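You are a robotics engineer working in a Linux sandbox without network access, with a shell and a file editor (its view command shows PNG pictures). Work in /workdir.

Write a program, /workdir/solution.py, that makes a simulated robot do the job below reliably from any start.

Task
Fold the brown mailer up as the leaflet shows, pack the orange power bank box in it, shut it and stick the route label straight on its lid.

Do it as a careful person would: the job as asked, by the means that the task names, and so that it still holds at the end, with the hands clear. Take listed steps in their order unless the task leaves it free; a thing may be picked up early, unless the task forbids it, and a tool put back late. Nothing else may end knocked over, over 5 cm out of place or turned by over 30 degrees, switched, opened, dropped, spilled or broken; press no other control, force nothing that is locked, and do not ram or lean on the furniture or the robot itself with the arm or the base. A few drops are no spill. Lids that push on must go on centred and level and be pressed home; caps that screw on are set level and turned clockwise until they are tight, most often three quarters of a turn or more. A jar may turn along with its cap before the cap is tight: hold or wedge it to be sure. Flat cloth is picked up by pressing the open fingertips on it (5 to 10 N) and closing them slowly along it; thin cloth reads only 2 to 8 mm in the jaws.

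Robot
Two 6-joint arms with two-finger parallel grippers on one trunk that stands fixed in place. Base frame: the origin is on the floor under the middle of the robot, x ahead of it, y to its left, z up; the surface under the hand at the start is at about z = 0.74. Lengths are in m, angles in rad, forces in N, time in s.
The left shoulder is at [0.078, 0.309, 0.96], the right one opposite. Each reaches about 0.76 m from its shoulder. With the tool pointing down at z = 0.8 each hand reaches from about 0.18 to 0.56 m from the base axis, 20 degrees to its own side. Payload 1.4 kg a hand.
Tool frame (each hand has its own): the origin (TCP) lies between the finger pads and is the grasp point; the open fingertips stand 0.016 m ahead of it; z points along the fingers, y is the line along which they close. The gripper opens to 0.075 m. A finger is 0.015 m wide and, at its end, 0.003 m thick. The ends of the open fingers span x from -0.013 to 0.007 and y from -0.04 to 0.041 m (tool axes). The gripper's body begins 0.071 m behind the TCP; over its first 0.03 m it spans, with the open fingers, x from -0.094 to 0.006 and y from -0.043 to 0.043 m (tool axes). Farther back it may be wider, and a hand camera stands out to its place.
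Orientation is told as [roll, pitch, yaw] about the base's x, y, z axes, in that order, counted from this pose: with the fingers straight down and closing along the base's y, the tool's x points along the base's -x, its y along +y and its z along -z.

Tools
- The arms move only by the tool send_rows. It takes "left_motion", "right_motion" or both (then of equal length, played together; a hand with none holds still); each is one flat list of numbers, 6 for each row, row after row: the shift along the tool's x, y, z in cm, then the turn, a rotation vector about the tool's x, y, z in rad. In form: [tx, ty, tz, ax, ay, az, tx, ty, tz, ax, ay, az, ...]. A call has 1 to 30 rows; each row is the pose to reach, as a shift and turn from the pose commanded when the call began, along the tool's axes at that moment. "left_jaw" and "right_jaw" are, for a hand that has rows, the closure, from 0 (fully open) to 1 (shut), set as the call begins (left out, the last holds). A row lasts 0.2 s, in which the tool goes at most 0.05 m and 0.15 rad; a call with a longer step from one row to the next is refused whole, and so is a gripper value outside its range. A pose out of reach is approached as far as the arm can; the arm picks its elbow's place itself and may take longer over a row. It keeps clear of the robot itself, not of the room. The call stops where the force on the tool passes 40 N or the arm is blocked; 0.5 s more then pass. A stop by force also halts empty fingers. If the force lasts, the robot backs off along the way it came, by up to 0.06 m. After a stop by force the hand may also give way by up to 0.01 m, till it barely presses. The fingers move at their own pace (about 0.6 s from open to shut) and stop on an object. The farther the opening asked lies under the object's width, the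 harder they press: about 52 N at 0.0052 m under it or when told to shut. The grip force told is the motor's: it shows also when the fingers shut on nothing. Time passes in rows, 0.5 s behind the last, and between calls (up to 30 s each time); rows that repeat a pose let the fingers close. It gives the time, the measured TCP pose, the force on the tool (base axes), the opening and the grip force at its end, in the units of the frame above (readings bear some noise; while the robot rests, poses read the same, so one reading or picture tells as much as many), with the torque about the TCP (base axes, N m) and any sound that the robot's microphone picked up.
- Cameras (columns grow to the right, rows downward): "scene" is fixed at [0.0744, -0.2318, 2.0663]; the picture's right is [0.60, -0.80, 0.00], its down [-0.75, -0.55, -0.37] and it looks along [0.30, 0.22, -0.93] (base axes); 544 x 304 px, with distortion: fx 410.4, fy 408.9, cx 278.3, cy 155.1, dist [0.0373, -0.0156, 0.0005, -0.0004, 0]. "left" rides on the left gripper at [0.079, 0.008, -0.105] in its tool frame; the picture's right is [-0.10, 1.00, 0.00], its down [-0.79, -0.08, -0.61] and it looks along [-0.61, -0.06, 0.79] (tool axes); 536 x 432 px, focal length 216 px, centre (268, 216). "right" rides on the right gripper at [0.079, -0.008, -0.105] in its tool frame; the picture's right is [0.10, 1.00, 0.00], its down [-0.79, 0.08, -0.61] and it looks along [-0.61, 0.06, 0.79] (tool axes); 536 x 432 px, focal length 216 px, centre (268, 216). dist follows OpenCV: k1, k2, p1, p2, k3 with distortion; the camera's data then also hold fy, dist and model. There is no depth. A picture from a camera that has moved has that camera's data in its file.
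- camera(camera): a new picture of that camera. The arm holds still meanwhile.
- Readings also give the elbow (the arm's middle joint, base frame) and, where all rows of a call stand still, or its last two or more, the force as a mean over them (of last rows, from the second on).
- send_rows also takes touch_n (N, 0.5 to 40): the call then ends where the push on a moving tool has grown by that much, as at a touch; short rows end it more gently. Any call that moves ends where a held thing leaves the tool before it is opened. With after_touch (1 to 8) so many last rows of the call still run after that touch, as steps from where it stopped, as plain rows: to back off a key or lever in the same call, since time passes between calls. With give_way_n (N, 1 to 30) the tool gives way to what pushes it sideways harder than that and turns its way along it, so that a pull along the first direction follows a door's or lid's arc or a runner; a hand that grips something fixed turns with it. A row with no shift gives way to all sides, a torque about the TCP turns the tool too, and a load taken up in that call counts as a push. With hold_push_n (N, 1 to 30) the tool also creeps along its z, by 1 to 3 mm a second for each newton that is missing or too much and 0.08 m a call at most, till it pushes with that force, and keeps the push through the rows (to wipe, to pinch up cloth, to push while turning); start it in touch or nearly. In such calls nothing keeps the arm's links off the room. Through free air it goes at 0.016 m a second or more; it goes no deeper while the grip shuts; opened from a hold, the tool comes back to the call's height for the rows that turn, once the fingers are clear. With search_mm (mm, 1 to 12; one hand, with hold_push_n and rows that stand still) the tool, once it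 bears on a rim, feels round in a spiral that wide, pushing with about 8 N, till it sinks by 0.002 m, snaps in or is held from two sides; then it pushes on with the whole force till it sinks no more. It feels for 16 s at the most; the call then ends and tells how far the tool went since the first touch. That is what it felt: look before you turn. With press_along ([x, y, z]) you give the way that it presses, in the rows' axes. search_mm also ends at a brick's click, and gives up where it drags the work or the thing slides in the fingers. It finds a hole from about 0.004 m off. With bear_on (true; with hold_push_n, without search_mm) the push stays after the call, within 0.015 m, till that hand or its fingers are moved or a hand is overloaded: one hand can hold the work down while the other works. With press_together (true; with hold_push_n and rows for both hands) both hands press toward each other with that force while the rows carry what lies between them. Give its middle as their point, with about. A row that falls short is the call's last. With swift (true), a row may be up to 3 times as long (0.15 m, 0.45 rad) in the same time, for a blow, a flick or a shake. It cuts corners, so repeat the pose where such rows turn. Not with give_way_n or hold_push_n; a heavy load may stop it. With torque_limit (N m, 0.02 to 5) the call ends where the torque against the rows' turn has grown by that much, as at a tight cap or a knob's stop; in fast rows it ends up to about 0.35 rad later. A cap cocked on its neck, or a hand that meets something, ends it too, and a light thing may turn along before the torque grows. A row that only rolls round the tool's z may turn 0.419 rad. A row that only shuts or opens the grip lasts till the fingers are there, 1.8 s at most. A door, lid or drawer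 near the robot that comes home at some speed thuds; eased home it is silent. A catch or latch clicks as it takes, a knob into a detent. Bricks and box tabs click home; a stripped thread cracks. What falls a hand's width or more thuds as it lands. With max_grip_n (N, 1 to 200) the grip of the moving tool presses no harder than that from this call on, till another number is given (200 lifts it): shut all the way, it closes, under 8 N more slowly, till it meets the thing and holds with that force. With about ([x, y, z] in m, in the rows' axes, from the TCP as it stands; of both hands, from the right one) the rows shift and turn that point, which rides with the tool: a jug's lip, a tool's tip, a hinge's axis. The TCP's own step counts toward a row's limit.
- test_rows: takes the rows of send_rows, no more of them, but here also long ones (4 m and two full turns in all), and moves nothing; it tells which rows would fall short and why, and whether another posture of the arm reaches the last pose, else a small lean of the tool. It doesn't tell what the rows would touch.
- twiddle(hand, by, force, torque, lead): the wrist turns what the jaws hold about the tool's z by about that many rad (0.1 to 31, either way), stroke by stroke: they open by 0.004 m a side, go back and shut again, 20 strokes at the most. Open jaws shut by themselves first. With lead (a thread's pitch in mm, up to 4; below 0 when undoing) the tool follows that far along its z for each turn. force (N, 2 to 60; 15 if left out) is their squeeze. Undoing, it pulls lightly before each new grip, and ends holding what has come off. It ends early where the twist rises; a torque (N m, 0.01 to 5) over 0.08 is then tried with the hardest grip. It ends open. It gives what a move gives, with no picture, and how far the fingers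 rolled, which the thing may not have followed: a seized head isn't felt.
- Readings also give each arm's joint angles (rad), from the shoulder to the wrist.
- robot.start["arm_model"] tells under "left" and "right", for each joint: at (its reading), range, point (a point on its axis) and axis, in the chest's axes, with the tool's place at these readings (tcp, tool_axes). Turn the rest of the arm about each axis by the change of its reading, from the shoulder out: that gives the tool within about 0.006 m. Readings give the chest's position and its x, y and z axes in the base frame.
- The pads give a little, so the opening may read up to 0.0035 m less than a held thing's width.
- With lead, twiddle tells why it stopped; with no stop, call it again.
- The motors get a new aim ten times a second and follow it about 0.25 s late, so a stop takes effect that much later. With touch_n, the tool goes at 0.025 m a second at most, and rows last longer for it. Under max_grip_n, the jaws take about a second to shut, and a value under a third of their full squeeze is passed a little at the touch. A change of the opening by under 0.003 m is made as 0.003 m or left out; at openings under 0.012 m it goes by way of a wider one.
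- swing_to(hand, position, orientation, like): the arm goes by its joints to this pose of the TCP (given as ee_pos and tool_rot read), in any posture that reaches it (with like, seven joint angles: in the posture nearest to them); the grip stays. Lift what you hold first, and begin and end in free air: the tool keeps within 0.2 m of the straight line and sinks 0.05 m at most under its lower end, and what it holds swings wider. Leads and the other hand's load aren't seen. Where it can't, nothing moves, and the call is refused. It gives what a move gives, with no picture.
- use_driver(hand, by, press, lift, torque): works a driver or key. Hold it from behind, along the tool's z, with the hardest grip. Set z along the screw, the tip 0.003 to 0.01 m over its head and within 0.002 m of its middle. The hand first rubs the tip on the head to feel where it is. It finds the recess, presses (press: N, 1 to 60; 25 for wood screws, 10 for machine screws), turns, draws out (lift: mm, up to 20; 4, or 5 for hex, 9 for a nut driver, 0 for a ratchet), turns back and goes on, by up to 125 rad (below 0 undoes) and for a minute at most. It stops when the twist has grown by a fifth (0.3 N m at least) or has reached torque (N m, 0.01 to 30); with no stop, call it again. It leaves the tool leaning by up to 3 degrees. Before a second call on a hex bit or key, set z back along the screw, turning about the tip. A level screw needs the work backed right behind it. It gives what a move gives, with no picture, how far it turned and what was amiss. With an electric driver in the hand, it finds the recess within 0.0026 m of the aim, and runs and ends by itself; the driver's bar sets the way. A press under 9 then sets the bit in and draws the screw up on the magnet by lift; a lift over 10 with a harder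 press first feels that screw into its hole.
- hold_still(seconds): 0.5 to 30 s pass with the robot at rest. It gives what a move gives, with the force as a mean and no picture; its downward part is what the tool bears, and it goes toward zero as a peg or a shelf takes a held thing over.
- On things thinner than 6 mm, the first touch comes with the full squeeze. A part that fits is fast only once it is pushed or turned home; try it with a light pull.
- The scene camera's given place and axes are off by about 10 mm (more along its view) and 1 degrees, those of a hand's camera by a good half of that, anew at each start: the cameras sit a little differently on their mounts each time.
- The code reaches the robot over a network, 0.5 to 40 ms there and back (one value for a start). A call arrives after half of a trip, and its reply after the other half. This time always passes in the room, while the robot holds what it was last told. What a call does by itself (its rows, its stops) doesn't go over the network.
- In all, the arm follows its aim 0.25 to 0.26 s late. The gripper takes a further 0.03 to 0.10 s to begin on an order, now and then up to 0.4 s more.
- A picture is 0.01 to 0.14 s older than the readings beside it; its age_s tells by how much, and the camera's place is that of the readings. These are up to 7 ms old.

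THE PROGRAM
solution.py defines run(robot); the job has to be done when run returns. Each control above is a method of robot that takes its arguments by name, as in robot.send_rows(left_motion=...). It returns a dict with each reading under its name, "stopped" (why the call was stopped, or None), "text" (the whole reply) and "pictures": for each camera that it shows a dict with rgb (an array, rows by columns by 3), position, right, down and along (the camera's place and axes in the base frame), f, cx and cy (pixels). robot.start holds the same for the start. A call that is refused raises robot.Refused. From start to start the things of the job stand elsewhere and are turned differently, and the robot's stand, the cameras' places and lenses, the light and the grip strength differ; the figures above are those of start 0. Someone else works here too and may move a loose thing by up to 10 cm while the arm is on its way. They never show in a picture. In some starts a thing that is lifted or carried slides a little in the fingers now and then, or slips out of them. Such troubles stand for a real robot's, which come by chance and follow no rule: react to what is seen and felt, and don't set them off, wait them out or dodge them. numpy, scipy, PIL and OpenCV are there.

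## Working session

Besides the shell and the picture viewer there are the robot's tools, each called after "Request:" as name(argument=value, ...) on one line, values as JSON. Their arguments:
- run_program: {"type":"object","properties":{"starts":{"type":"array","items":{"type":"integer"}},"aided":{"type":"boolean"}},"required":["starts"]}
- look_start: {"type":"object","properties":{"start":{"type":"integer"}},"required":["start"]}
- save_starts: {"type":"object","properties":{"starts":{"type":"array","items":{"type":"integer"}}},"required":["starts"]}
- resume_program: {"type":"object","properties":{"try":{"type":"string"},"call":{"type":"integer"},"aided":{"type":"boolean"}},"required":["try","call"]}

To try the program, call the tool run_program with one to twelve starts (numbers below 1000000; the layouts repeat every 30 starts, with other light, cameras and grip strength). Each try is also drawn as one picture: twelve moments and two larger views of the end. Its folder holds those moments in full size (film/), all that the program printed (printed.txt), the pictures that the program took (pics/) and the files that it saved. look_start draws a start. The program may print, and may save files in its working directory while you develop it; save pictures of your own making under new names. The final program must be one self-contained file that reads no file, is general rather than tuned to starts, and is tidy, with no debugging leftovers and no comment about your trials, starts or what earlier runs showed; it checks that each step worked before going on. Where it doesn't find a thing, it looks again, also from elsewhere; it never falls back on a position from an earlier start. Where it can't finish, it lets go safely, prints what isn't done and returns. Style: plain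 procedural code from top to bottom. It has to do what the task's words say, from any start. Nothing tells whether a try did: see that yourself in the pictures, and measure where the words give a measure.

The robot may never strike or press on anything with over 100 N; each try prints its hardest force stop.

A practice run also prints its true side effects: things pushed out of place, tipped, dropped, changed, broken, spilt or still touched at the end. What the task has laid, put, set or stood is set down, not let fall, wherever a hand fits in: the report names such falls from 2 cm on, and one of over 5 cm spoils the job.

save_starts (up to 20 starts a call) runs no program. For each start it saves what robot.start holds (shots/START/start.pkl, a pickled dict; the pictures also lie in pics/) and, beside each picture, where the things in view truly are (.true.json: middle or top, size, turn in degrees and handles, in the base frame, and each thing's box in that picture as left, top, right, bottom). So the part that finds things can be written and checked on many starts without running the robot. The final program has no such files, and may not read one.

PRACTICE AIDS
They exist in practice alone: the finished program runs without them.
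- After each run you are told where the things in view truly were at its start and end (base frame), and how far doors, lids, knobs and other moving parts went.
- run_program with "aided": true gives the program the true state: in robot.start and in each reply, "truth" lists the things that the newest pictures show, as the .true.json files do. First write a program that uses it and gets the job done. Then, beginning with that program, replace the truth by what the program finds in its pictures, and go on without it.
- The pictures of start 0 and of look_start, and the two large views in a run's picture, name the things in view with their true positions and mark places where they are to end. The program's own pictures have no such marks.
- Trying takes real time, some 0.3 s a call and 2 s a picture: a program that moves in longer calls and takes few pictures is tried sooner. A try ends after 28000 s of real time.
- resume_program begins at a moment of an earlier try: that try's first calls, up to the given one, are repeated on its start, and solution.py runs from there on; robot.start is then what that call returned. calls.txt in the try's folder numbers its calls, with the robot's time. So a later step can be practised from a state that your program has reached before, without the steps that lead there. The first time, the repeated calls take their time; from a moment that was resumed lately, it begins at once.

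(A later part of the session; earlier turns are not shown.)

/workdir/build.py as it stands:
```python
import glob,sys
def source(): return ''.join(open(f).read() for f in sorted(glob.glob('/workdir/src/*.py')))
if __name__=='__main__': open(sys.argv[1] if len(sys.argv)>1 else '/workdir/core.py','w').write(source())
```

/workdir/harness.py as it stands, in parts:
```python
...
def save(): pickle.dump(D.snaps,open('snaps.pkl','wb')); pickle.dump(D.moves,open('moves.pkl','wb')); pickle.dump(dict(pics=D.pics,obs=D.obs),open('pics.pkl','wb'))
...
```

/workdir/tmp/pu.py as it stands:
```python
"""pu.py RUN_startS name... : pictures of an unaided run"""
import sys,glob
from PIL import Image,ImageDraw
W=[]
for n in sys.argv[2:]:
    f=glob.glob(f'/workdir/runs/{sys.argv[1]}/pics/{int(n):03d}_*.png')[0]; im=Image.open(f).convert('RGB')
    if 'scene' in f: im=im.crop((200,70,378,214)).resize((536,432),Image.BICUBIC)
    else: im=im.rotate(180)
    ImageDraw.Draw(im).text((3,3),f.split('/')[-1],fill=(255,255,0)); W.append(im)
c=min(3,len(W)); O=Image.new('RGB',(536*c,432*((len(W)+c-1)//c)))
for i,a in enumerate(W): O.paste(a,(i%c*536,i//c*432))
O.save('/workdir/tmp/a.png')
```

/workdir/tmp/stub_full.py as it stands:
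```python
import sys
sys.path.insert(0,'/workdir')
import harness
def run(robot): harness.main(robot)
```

View /workdir/tmp/a.png

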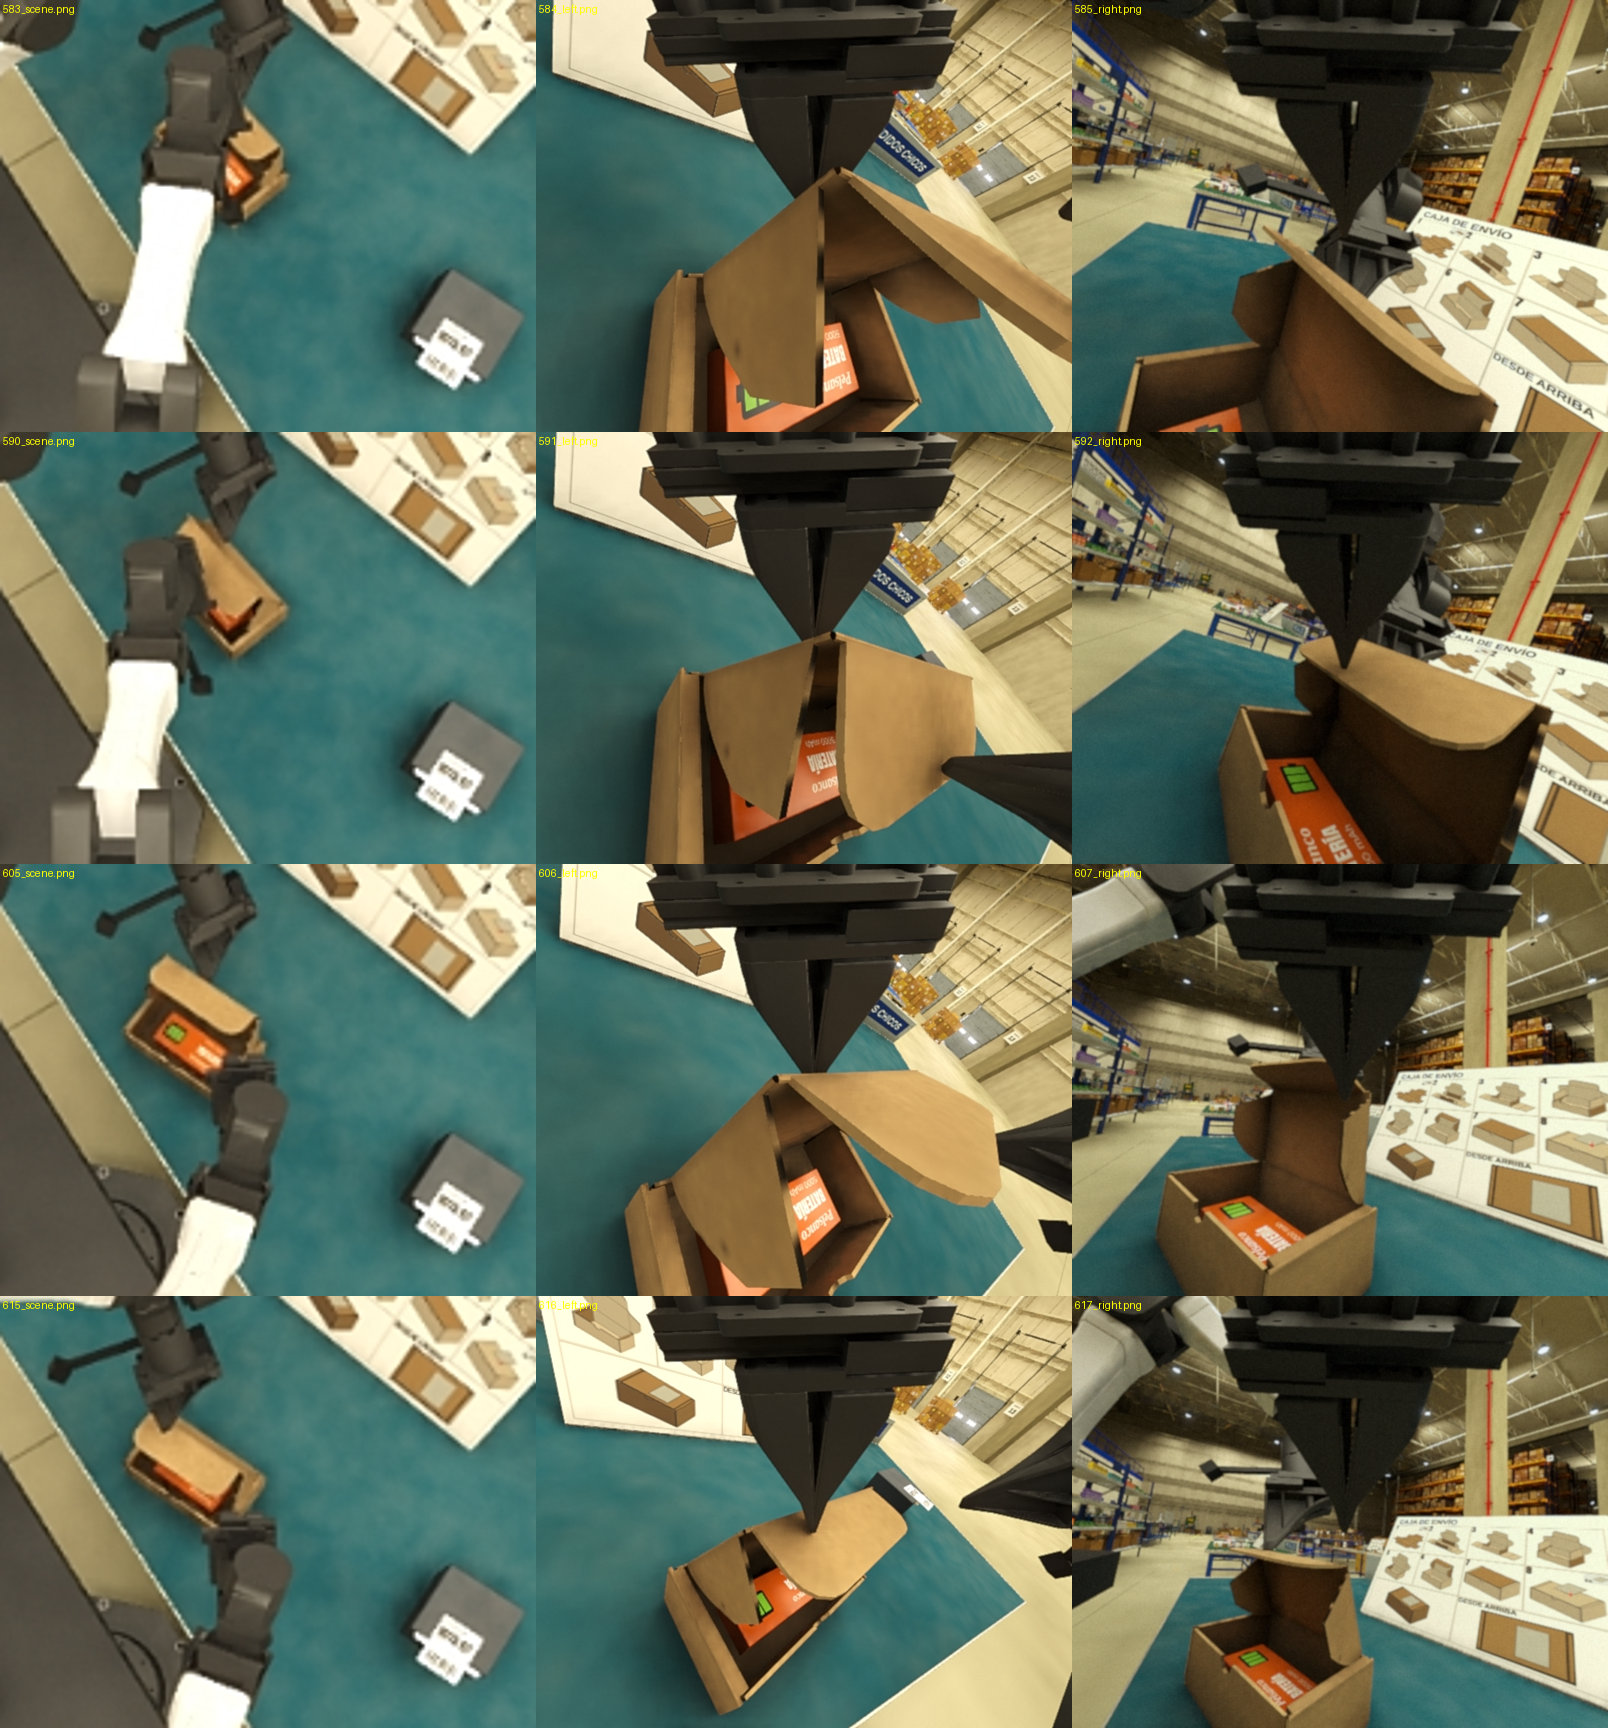

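```bash
cd /workdir && python tmp/pu.py 111_start211 550 551 552 578 579 580 555 556 621 626 627 634 && python - <<'E'
from PIL import Image
import glob
W=[]
for n,box in ((592,(330,170,536,432)),(607,(170,180,376,432)),(617,(170,200,376,432))):
    f=glob.glob(f'/workdir/runs/111_start211/pics/{n:03d}_*.png')[0]; im=Image.open(f).convert('RGB').rotate(180).crop(box); W.append(im.resize((im.width*3,im.height*3),Image.BICUBIC))
O=Image.new('RGB',(sum(w.width for w in W),max(w.height for w in W))); x=0
for w in W: O.paste(w,(x,0)); x+=w.width
O.save('/workdir/tmp/b.png')
E
```

```text
(no output)
```

View /workdir/tmp/b.png

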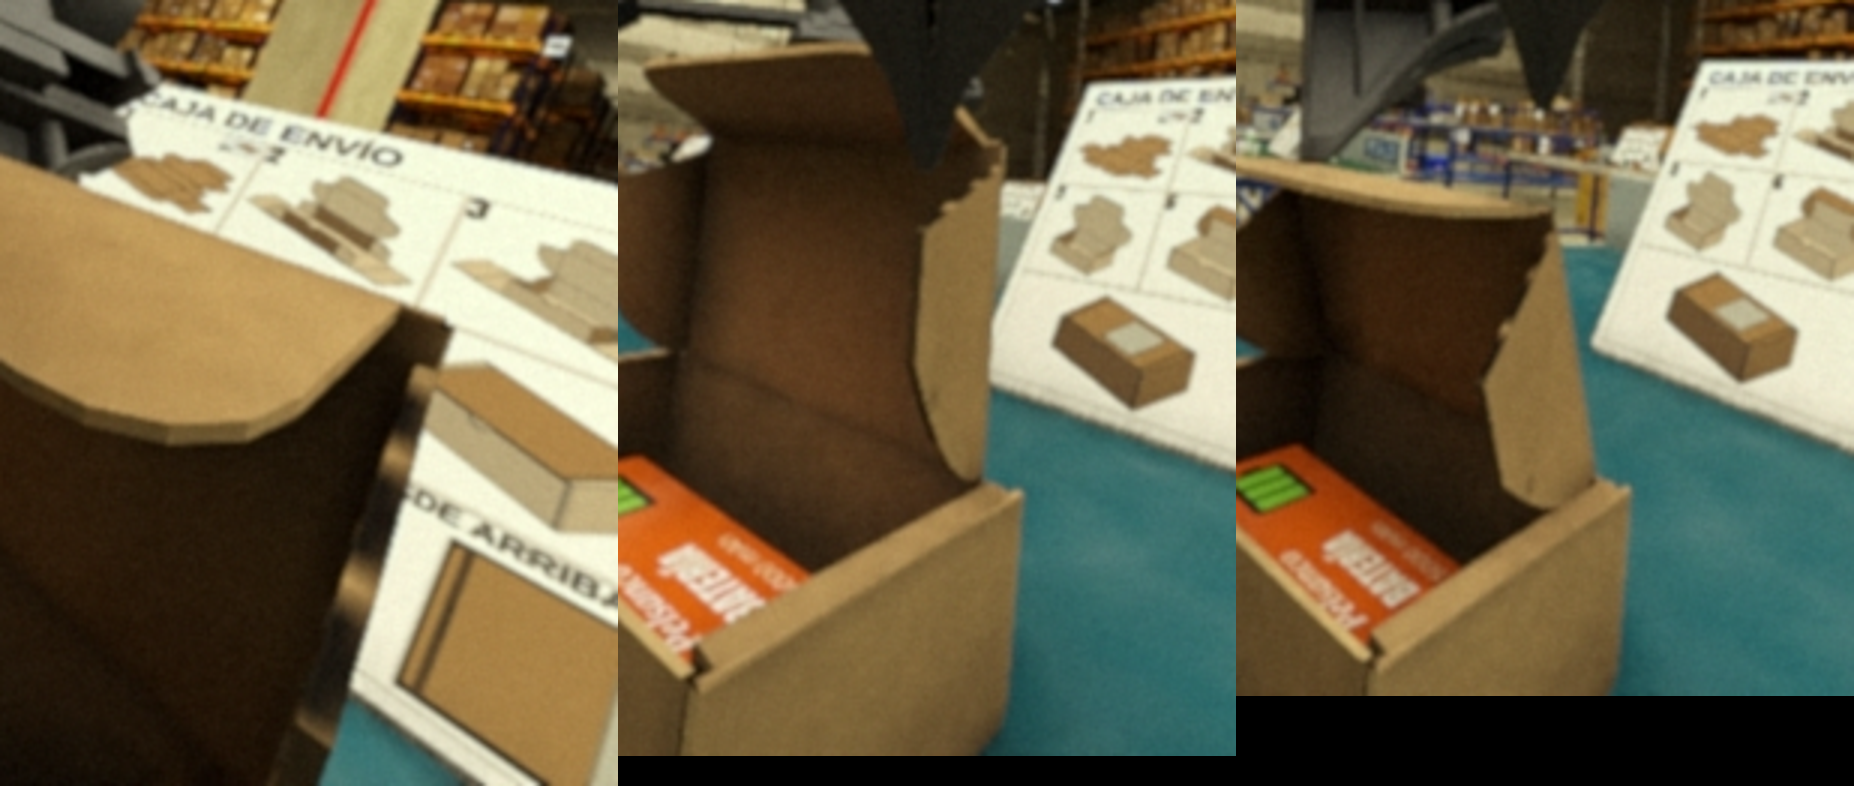

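View /workdir/tmp/a.png

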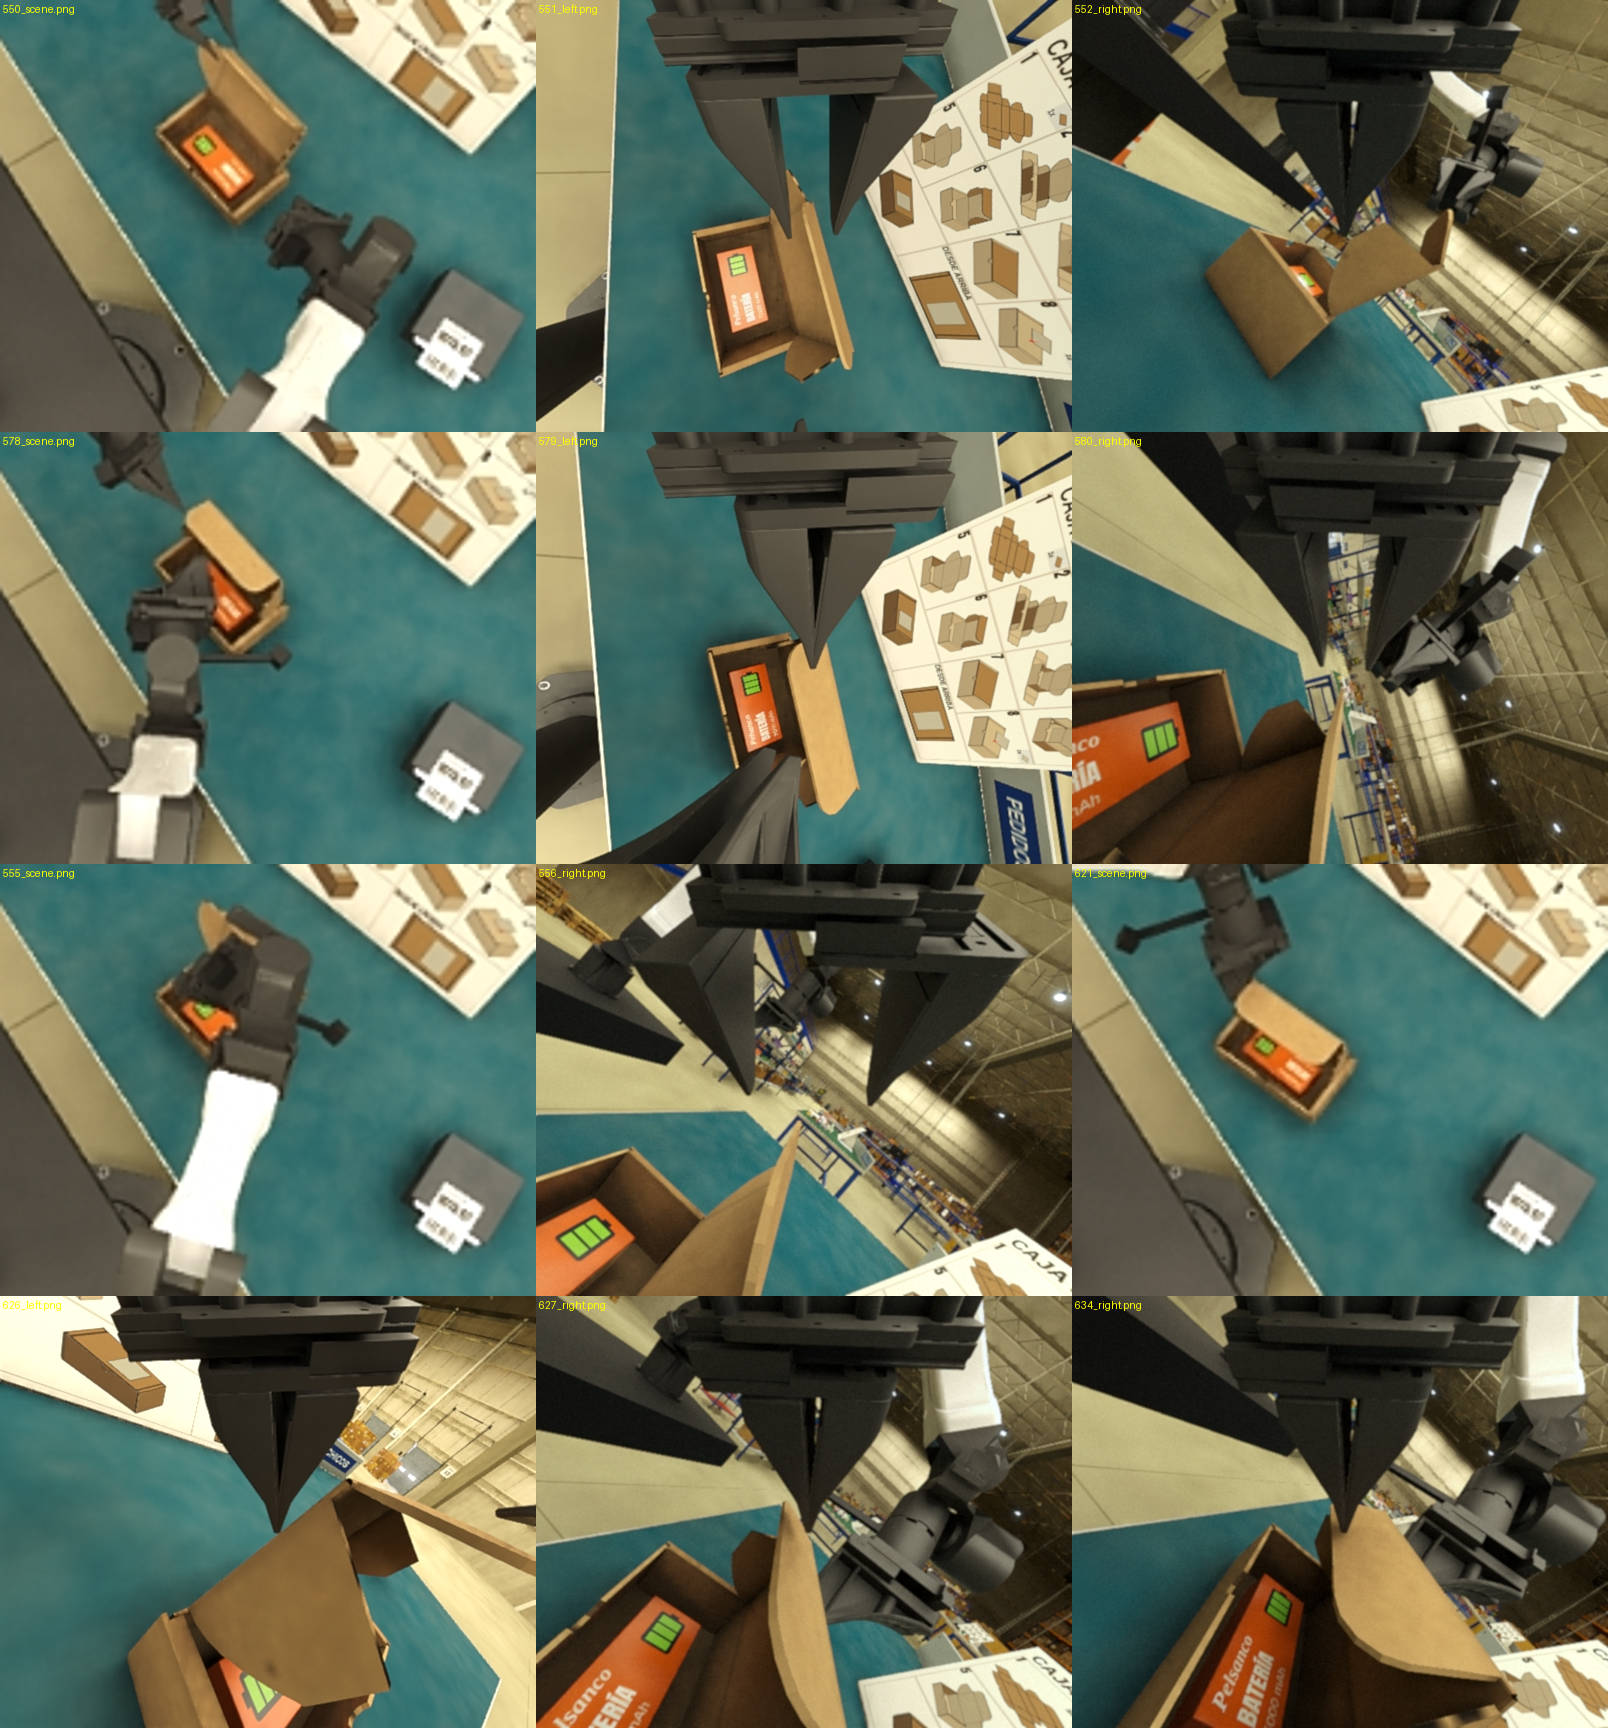

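```bash
cd /workdir && stat -c '%y %n' runs/111_start*/printed.txt runs/111_start211/solution.py; cp tmp/stub_full.py solution.py; python build.py
```

```text
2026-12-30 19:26:12.452751587 +0000 runs/111_start211/printed.txt
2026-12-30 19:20:46.900739689 +0000 runs/111_start222/printed.txt
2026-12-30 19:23:07.076744812 +0000 runs/111_start233/printed.txt
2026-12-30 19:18:54.204735570 +0000 runs/111_start244/printed.txt
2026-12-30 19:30:21.372760685 +0000 runs/111_start255/printed.txt
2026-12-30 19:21:40.416741645 +0000 runs/111_start266/printed.txt
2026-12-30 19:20:02.948738082 +0000 runs/111_start277/printed.txt
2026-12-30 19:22:13.268742845 +0000 runs/111_start288/printed.txt
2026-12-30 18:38:26.013635529 +0000 runs/111_start211/solution.py
```

Request:
run_program(starts=[211,233,255], aided=true)

```text
start 211: the program ran to its end; ended at 1073 s after 626 calls; force stops 0; side effects: none; picture: runs/112_start211/film.png
truly, at the start (base frame, m): brown mailer middle [0.452, 0.021, 0.741], turned 172.0 degrees; orange power bank box middle [0.334, 0.255, 0.755], turned 118.0 degrees; brown mailer inside top [0.452, 0.017, 0.743], turned 172.0 degrees; route label middle [0.536, -0.284, 0.815], turned -67.0 degrees; brown mailer right front ear middle [0.356, 0.114, 0.741], turned to -0.0 degrees (shut 90.0, open 0.0); brown mailer right inner wall middle [0.271, 0.046, 0.741], turned to -0.0 degrees (shut 90.0, open 0.0); brown mailer right wall top middle [0.303, 0.041, 0.741], turned to -0.0 degrees (shut 90.0, open 0.0); brown mailer right outer wall middle [0.335, 0.037, 0.741], turned to -0.0 degrees (shut 90.0, open 0.0); brown mailer front wall middle [0.463, 0.101, 0.741], turned to 0.0 degrees (shut 90.0, open 0.0); brown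 mailer right back ear middle [0.335, -0.043, 0.741], turned to 0.0 degrees (shut 90.0, open 0.0); brown mailer back wall middle [0.441, -0.059, 0.741], turned to -0.0 degrees (shut 90.0, open 0.0); brown mailer left front ear middle [0.569, 0.086, 0.741], turned to -0.0 degrees (shut 90.0, open 0.0); brown mailer tuck flap middle [0.421, -0.213, 0.741], turned to -0.0 degrees (shut 90.0, open 0.0); brown mailer right lid wing middle [0.333, -0.125, 0.741], turned to 0.0 degrees (shut 90.0, open 0.0); brown mailer left outer wall middle [0.569, 0.006, 0.741], turned to -0.0 degrees (shut 90.0, open 0.0); label feeder middle [0.579, -0.266, 0.777], turned -67.0 degrees
truly, at the end (base frame, m): route label middle [0.432, 0.106, 0.8], turned -86.0 degrees; brown mailer left wall top middle [0.423, 0.215, 0.801], turned to 83.8 degrees (shut 90.0, open 0.0); brown mailer left outer wall middle [0.422, 0.218, 0.771], turned to 89.6 degrees (shut 90.0, open 0.0); brown mailer left inner wall middle [0.423, 0.211, 0.773], turned to 95.5 degrees (shut 90.0, open 0.0); brown mailer left lid wing middle [0.425, 0.205, 0.777], turned to 94.5 degrees (shut 90.0, open 0.0)
truly, parts that move: brown mailer right front ear turns from 90 (shut) to 0 (open) degrees: -0 at the start, -7.4 to 167.3 on the way, 89.4 at the end; brown mailer right inner wall turns from 90 (shut) to 0 (open) degrees: -0 at the start, -0 to 109 on the way, 98.1 at the end; brown mailer right wall top turns from 90 (shut) to 0 (open) degrees: -0 at the start, -0 to 99 on the way, 81.1 at the end; brown mailer right outer wall turns from 90 (shut) to 0 (open) degrees: -0 at the start, -0 to 90.5 on the way, 89.6 at the end; brown mailer front wall turns from 90 (shut) to 0 (open) degrees: 0 at the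 start, 0 to 140.1 on the way, 89.2 at the end; brown mailer right back ear turns from 90 (shut) to 0 (open) degrees: 0 at the start, -78.9 to 162.3 on the way, 89.5 at the end; brown mailer back wall turns from 90 (shut) to 0 (open) degrees: -0 at the start, -0.3 to 161.5 on the way, 91.3 at the end; brown mailer left front ear turns from 90 (shut) to 0 (open) degrees: -0 at the start, -7.4 to 159.2 on the way, 89.4 at the end
621 The label lies 4 mm and 0 degrees off its place.
621 Done.

start 233: the program ran to its end; ended at 1504 s after 881 calls; force stops 3, the hardest at 42 N; side effects: none; picture: runs/112_start233/film.png
truly, at the start (base frame, m): brown mailer middle [0.374, 0.12, 0.741], turned -128.0 degrees; orange power bank box middle [0.465, 0.417, 0.755], turned -120.0 degrees; brown mailer inside top [0.377, 0.118, 0.743], turned -128.0 degrees; route label middle [0.411, -0.183, 0.815], turned -125.0 degrees; brown mailer right inner wall middle [0.262, -0.025, 0.741], turned to -0.0 degrees (shut 90.0, open 0.0); brown mailer right wall top middle [0.282, 0.001, 0.741], turned to -0.0 degrees (shut 90.0, open 0.0); brown mailer right outer wall middle [0.302, 0.027, 0.741], turned to -0.0 degrees (shut 90.0, open 0.0); brown mailer right back ear middle [0.371, -0.014, 0.741], turned to 0.0 degrees (shut 90.0, open 0.0); brown mailer right front ear middle [0.245, 0.084, 0.741], turned to -0.0 degrees (shut 90.0, open 0.0); brown mailer left front ear middle [0.376, 0.254, 0.741], turned to -0.0 degrees (shut 90.0, open 0.0); brown mailer right lid wing middle [0.441, -0.056, 0.741], turned to 0.0 degrees (shut 90.0, open 0.0); brown mailer front wall middle [0.31, 0.169, 0.741], turned to 0.0 degrees (shut 90.0, open 0.0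); brown mailer back wall middle [0.438, 0.07, 0.741], turned to -0.0 degrees (shut 90.0, open 0.0); brown mailer left outer wall middle [0.446, 0.213, 0.741], turned to -0.0 degrees (shut 90.0, open 0.0); brown mailer left wall top middle [0.466, 0.239, 0.741], turned to -0.0 degrees (shut 90.0, open 0.0); brown mailer left inner wall middle [0.486, 0.265, 0.741], turned to -0.0 degrees (shut 90.0, open 0.0)
truly, at the end (base frame, m): route label middle [0.411, -0.183, 0.815], turned -125.0 degrees; brown mailer tuck flap middle [0.416, 0.277, 0.87], turned to 52.8 degrees (shut 90.0, open 0.0); brown mailer right lid wing middle [0.342, 0.225, 0.822], turned to 88.3 degrees (shut 90.0, open 0.0); brown mailer right wall top middle [0.335, 0.226, 0.801], turned to 81.0 degrees (shut 90.0, open 0.0); brown mailer right outer wall middle [0.331, 0.226, 0.771], turned to 89.6 degrees (shut 90.0, open 0.0); brown mailer front wall middle [0.415, 0.284, 0.771], turned to 90.5 degrees (shut 90.0, open 0.0); brown mailer lid middle [0.421, 0.217, 0.837], turned to 43.5 degrees (shut 90.0, open 0.0); label feeder middle [0.449, -0.21, 0.777], turned -125.0 degrees
truly, parts that move: brown mailer right inner wall turns from 90 (shut) to 0 (open) degrees: -0 at the start, -0 to 109.4 on the way, 98.2 at the end; brown mailer right wall top turns from 90 (shut) to 0 (open) degrees: -0 at the start, -0 to 99.2 on the way, 81 at the end; brown mailer right outer wall turns from 90 (shut) to 0 (open) degrees: -0 at the start, -0 to 90.5 on the way, 89.6 at the end; brown mailer right back ear turns from 90 (shut) to 0 (open) degrees: 0 at the start, -78.9 to 160.5 on the way, 89.5 at the end; brown mailer right front ear turns from 90 (shut) to 0 (open) degrees: -0 at the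 start, -8.4 to 165.6 on the way, 89.5 at the end; brown mailer left front ear turns from 90 (shut) to 0 (open) degrees: -0 at the start, -8.4 to 160.1 on the way, 89.4 at the end; brown mailer right lid wing turns from 90 (shut) to 0 (open) degrees: 0 at the start, 0 to 150.3 on the way, 88.3 at the end; brown mailer front wall turns from 90 (shut) to 0 (open) degrees: 0 at the start, 0 to 140.6 on the way, 90.5 at the end
149 carry_by_front went wrong: stopped in row 1 (left hand): the force on the tool passed its limit at 40 N (the readings are from after the stop); the commanded pose is now the measured one
177 pinch_front went wrong: the arm fell short of a pose
180 back_off went wrong: the arm fell short of a pose
183 back_off went wrong: the arm fell short of a pose
184 back_off went wrong: the arm fell short of a pose
199 carry_by_front went wrong: stopped in row 4 (left hand): the force on the tool passed its limit at 40 N (the readings are from after the stop); the commanded pose is now the measured one
317 fold_back went wrong: stopped in row 1 (left hand): the force on the tool passed its limit at 42 N (the readings are from after the stop); the commanded pose is now the measured one
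560 pack_bank went wrong: the power bank box is not where it was
677 shut_lid went wrong: the lid has not stayed shut
691 open_lid went wrong: there is no room for the hand
729 shut_lid went wrong: the lid has not stayed shut
743 open_lid went wrong: there is no room for the hand
782 shut_lid went wrong: the lid has not stayed shut
876 Not done: the mailer is not packed and shut

start 255: the program ran to its end; ended at 1144 s after 680 calls; force stops 0; side effects: none; picture: runs/112_start255/film.png
truly, at the start (base frame, m): brown mailer middle [0.533, 0.051, 0.741], turned 101.0 degrees; orange power bank box middle [0.46, 0.42, 0.755], turned -104.0 degrees; brown mailer inside top [0.529, 0.05, 0.743], turned 101.0 degrees; route label middle [0.678, -0.298, 0.815], turned -93.0 degrees; brown mailer right inner wall middle [0.498, 0.23, 0.741], turned to -0.0 degrees (shut 90.0, open 0.0); brown mailer left lid wing middle [0.395, -0.077, 0.741], turned to 0.0 degrees (shut 90.0, open 0.0); brown mailer right lid wing middle [0.357, 0.116, 0.741], turned to 0.0 degrees (shut 90.0, open 0.0); brown mailer right wall top middle [0.504, 0.199, 0.741], turned to -0.0 degrees (shut 90.0, open 0.0)
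truly, at the end (base frame, m): brown mailer inside top [0.453, 0.111, 0.743], turned -82.0 degrees; route label middle [0.455, 0.088, 0.8], turned -84.0 degrees; brown mailer left wall top middle [0.437, 0.195, 0.801], turned to 82.3 degrees (shut 90.0, open 0.0); brown mailer left outer wall middle [0.437, 0.198, 0.771], turned to 89.6 degrees (shut 90.0, open 0.0); brown mailer left inner wall middle [0.438, 0.191, 0.773], turned to 96.9 degrees (shut 90.0, open 0.0); brown mailer left lid wing middle [0.44, 0.185, 0.777], turned to 94.5 degrees (shut 90.0, open 0.0)
truly, parts that move: brown mailer right inner wall turns from 90 (shut) to 0 (open) degrees: -0 at the start, -0 to 106.8 on the way, 97.9 at the end; brown mailer left lid wing turns from 90 (shut) to 0 (open) degrees: 0 at the start, 0 to 159.5 on the way, 94.5 at the end; brown mailer right lid wing turns from 90 (shut) to 0 (open) degrees: 0 at the start, -1.1 to 156.2 on the way, 92.4 at the end; brown mailer right wall top turns from 90 (shut) to 0 (open) degrees: -0 at the start, -0 to 99.3 on the way, 81.3 at the end; brown mailer right outer wall turns from 90 (shut) to 0 (open) degrees: -0 at the start, -0 to 90.5 on the way, 89.6 at the end; brown mailer right back ear turns from 90 (shut) to 0 (open) degrees: 0 at the start, -75 to 158.4 on the way, 89.5 at the end; brown mailer right front ear turns from 90 (shut) to 0 (open) degrees: -0 at the start, -6.9 to 160.1 on the way, 89.5 at the end; brown mailer back wall turns from 90 (shut) to 0 (open) degrees: -0 at the start, -0.1 to 160 on the way, 91.2 at the end
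184 carry_by_front went wrong: the left hand got no proper grip
675 The label lies 5 mm and 1 degrees off its place.
675 Done.
```

```bash
cd /workdir; grep '^==\|^!!' runs/112_start233/log.txt | cut -c1-150 | tail -60; cat tmp/lg.sh
```

```text
== 81 park_bank at (375,121,-128) t=130 cpu=19
== 94 pinch_front at (375,121,-128) t=152 cpu=19
== 108 pinch_front at (374,120,-128) t=176 cpu=21
== 122 pinch_front at (374,120,-128) t=201 cpu=22
== 136 carry_by_front (410,140,0) at (374,120,-128) t=225 cpu=24
!! 149 carry_by_front went wrong: stopped in row 1 (left hand): the force on the tool passed its limit at 40 N (the readings are from after the stop);
== 166 pinch_front at (378,116,-128) t=273 cpu=29
!! 177 pinch_front went wrong: the arm fell short of a pose
!! 180 back_off went wrong: the arm fell short of a pose
!! 183 back_off went wrong: the arm fell short of a pose
!! 184 back_off went wrong: the arm fell short of a pose
== 192 carry_by_front (410,140,0) at (379,116,-128) t=314 cpu=34
!! 199 carry_by_front went wrong: stopped in row 4 (left hand): the force on the tool passed its limit at 40 N (the readings are from after the stop);
== 216 pinch_front at (379,116,-128) t=359 cpu=38
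== 231 carry_by_front (410,140,0) at (379,117,-128) t=390 cpu=41
== 261 fold_front at (414,159,-1) t=442 cpu=43
== 276 raise_back at (414,160,-1) t=474 cpu=46
== 303 fold_back at (418,154,-2) t=524 cpu=49
!! 317 fold_back went wrong: stopped in row 1 (left hand): the force on the tool passed its limit at 42 N (the readings are from after the stop); the 
== 334 fold_back at (421,132,6) t=572 cpu=55
== 363 carry_by_front (490,100,-75) at (422,129,6) t=621 cpu=64
== 377 fold_ear front ear- at (501,100,-75) t=660 cpu=68
== 401 fold_ear back ear- at (508,99,-75) t=699 cpu=70
== 419 nudge_back at (507,99,-74) t=734 cpu=72
== 426 roll_side - at (505,98,-74) t=746 cpu=73
== 468 let_go right 30 55 at (509,91,-74) t=800 cpu=74
== 471 carry_by_side (410,200,-92) at (509,91,-74) t=804 cpu=78
== 482 fold_ear front ear+ at (410,195,-91) t=822 cpu=79
== 498 fold_ear back ear+ at (410,196,-93) t=849 cpu=80
== 514 roll_side + at (409,196,-93) t=876 cpu=82
== 550 carry_by_side (425,130,-82) at (407,197,-94) t=921 cpu=92
== 554 let_go left 30 65 at (422,132,-83) t=938 cpu=97
== 557 pack_bank at (422,132,-83) t=946 cpu=101
!! 560 pack_bank went wrong: the power bank box is not where it was
== 573 pack_bank at (428,131,-82) t=974 cpu=109
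== 593 fold_wing + at (427,130,-82) t=1010 cpu=111
== 620 fold_wing - at (432,129,-81) t=1059 cpu=114
== 649 shut_lid at (430,125,-82) t=1112 cpu=116
!! 677 shut_lid went wrong: the lid has not stayed shut
== 691 open_lid at (421,126,-80) t=1178 cpu=123
!! 691 open_lid went wrong: there is no room for the hand
== 702 shut_lid at (421,125,-80) t=1192 cpu=128
!! 729 shut_lid went wrong: the lid has not stayed shut
== 743 open_lid at (442,130,-79) t=1248 cpu=134
!! 743 open_lid went wrong: there is no room for the hand
== 755 shut_lid at (442,130,-79) t=1267 cpu=140
!! 782 shut_lid went wrong: the lid has not stayed shut
== 796 open_lid at (463,134,-76) t=1326 cpu=146
== 812 open_lid at (480,131,-80) t=1362 cpu=148
== 827 open_lid at (452,123,-86) t=1397 cpu=151
== 842 open_lid at (427,120,-103) t=1429 cpu=153
== 859 open_lid at (406,161,-150) t=1463 cpu=156
!! 876 Not done: the mailer is not packed and shut
# lg.sh run start from to
awk -v a=$3 -v b=$4 '{n=($1=="=="||$1=="!!"||$1=="obs")?$2:$1; if(n+0>0)c=n+0; if(c>=a&&c<=b)print}' /workdir/runs/$1_start$2/log.txt | sed -E 's/>(reach|approach|travel|observe|take_best_view)//g; s/>move//; s/^ +//' | cut -c1-${5:-170}
```

```bash
cd /workdir && bash tmp/lg.sh 112 233 636 695 260
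```

```text
636 pack_and_shut:2958>fold_wing>drive l(-87,28,119)e(-6,2,-4)g0/35 wi-=80
637 pack_and_shut:2958>fold_wing>drive l(-69,31,124)e(-1,-2,1)g0/35 wi-=106
638 pack_and_shut:2958>fold_wing>drive l(-57,36,121)e(-1,1,-0)g0/35 wi-=130
639 pack_and_shut:2958>fold_wing>drive l(-49,46,119)e(1,1,-1)g0/35 wi-=158
640 pack_and_shut:2958>fold_wing>drive l(-48,49,121)e(4,1,2)g0/36 wi-=161
641 pack_and_shut:2958>fold_wing>wait 
642 pack_and_shut:2958>fold_wing l(-132,34,124)e(4,2,1)g0/35 wi-=96
643 pack_and_shut:2958>fold_wing>release_tuck r(-27,17,167)e(5,-5,-2)g2/27 li=5 tu=64
644 pack_and_shut:2958>fold_wing>release_tuck>set_jaws r(-28,14,162)e(3,-5,-7)g24/0 li=3
645 pack_and_shut:2958>fold_wing>release_tuck r(-12,-29,182)e(2,1,-2)g24/0 
646 pack_and_shut:2958>fold_wing l(-63,-5,202)e(-1,0,-2)g0/35 
obs 649 slr err(1,0,-0) 
== 649 shut_lid at (430,125,-82) t=1112 cpu=116
plan 19 bearing=173 rise=50 roll=2 bearing=-50 rise=44 roll=-31
650 pack_and_shut:2958>shut_lid>make_room>park r(586,-325,235)e(-4,-4,1)g24/0 
651 pack_and_shut:2958>shut_lid l(-31,73,104)e(2,3,-2)g0/35 
652 pack_and_shut:2958>shut_lid r(-11,24,193)e(-1,-0,0)g0/36 
obs 655 slr err(1,-1,-0) 
656 pack_and_shut:2958>shut_lid l(-29,70,104)e(1,1,-1)g0/36 r(-7,18,175)e(-0,-3,-1)g0/36 
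657 pack_and_shut:2958>shut_lid>drive l(-30,51,104)e(-1,1,-1)g0/35 r(-8,-2,164)e(-1,-3,-4)g0/35 li=13 tu=71
658 pack_and_shut:2958>shut_lid>drive l(-29,42,104)e(-0,1,0)g0/35 r(-11,-21,150)e(2,0,-1)g0/36 li=20 tu=81
659 pack_and_shut:2958>shut_lid>drive l(-29,36,100)e(2,0,-1)g0/35 r(-11,-31,136)e(7,1,7)g0/36 li=27 tu=88
obs 662 slr err(1,-1,-0) 
663 pack_and_shut:2958>shut_lid>drive l(-27,27,97)e(1,-1,1)g0/34 r(-10,-40,112)e(3,-1,4)g0/36 li=39 tu=97
664 pack_and_shut:2958>shut_lid>drive l(-29,23,95)e(-2,-1,0)g0/35 r(-9,-40,98)e(1,-2,0)g0/35 li=45 tu=106
665 pack_and_shut:2958>shut_lid>drive l(-31,18,92)e(-6,1,-2)g0/35 r(-8,-41,87)e(-3,-3,-6)g0/36 li=51 tu=109
666 pack_and_shut:2958>shut_lid>drive l(-30,22,93)e(-2,0,-1)g0/36 r(-13,-37,92)e(0,2,0)g0/35 li=46 tu=112
667 pack_and_shut:2958>shut_lid>drive l(-29,25,91)e(5,0,0)g0/35 r(-16,-37,91)e(3,5,10)g0/34 tu=114
668 pack_and_shut:2958>shut_lid>drive l(-31,21,87)e(5,2,1)g0/35 r(-14,-41,75)e(3,4,7)g0/36 li=54
669 pack_and_shut:2958>shut_lid>drive l(-27,20,86)e(8,-1,6)g0/36 r(-14,-45,71)e(3,4,4)g0/35 li=57 tu=109
670 pack_and_shut:2958>shut_lid l(-28,20,73)e(10,2,-0)g0/35 r(-17,-74,89)e(-1,5,-0)g0/35 li=74 tu=66 box(1,-5,0) bank(423,129,758,99,0)
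671 pack_and_shut:2958>shut_lid l(-28,19,68)e(13,1,5)g0/35 L4:11 li=85 tu=52
672 pack_and_shut:2958>shut_lid>wait fr=91
673 pack_and_shut:2958>shut_lid l(-26,18,119)e(8,-1,1)g0/34 li=63 tu=58 box(-1,-4,1) bank(419,128,758,101,0)
674 pack_and_shut:2958>shut_lid>check_lid l(-112,7,104)e(-1,-0,-2)g0/35 
obs 677 slr err(0,-0,-0) 
!! 677 shut_lid went wrong: the lid has not stayed shut
678 pack_and_shut:2958>with_both_hands>back_off l(-112,7,105)e(-1,-0,-2)g0/35 
679 pack_and_shut:2958>with_both_hands>back_off>set_jaws l(-112,7,105)e(-1,-0,-2)g0/35 
680 pack_and_shut:2958>with_both_hands>back_off r(-16,-74,87)e(-5,2,-2)g0/36 
681 pack_and_shut:2958>with_both_hands>back_off>set_jaws r(-16,-74,87)e(-5,2,-2)g0/35 
682 pack_and_shut:2958>with_both_hands>back_off r(4,-93,136)e(2,3,4)g0/35 li=52
683 pack_and_shut:2958>take_stock l(-33,-5,145)e(-1,-2,1)g0/35 
obs 686 slr err(1,-0,0) 
687 pack_and_shut:2958>with_both_hands>park l(-412,-166,238)e(-1,0,1)g0/35 
688 pack_and_shut:2958>with_both_hands>park r(574,-333,233)e(0,-1,-1)g0/35 
689 pack_and_shut:2958>take_stock l(-36,-7,140)e(-4,1,-3)g0/35 
obs 691 sl err(0,-1,0) 
== 691 open_lid at (421,126,-80) t=1178 cpu=123
plan -38 along=35 side=1 lean=60 slant=-20 lid=-16 tuck=108
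!! 691 open_lid went wrong: there is no room for the hand
692 pack_and_shut:2958>with_both_hands>back_off l(-35,-6,141)e(-3,-0,-3)g0/35 
693 pack_and_shut:2958>with_both_hands>back_off>set_jaws l(-35,-6,141)e(-3,-0,-3)g0/34 
694 pack_and_shut:2958>with_both_hands>back_off r(574,-332,234)e(0,-2,0)g0/35 
695 pack_and_shut:2958>with_both_hands>back_off>set_jaws r(574,-332,234)e(0,-2,0)g0/35 
```

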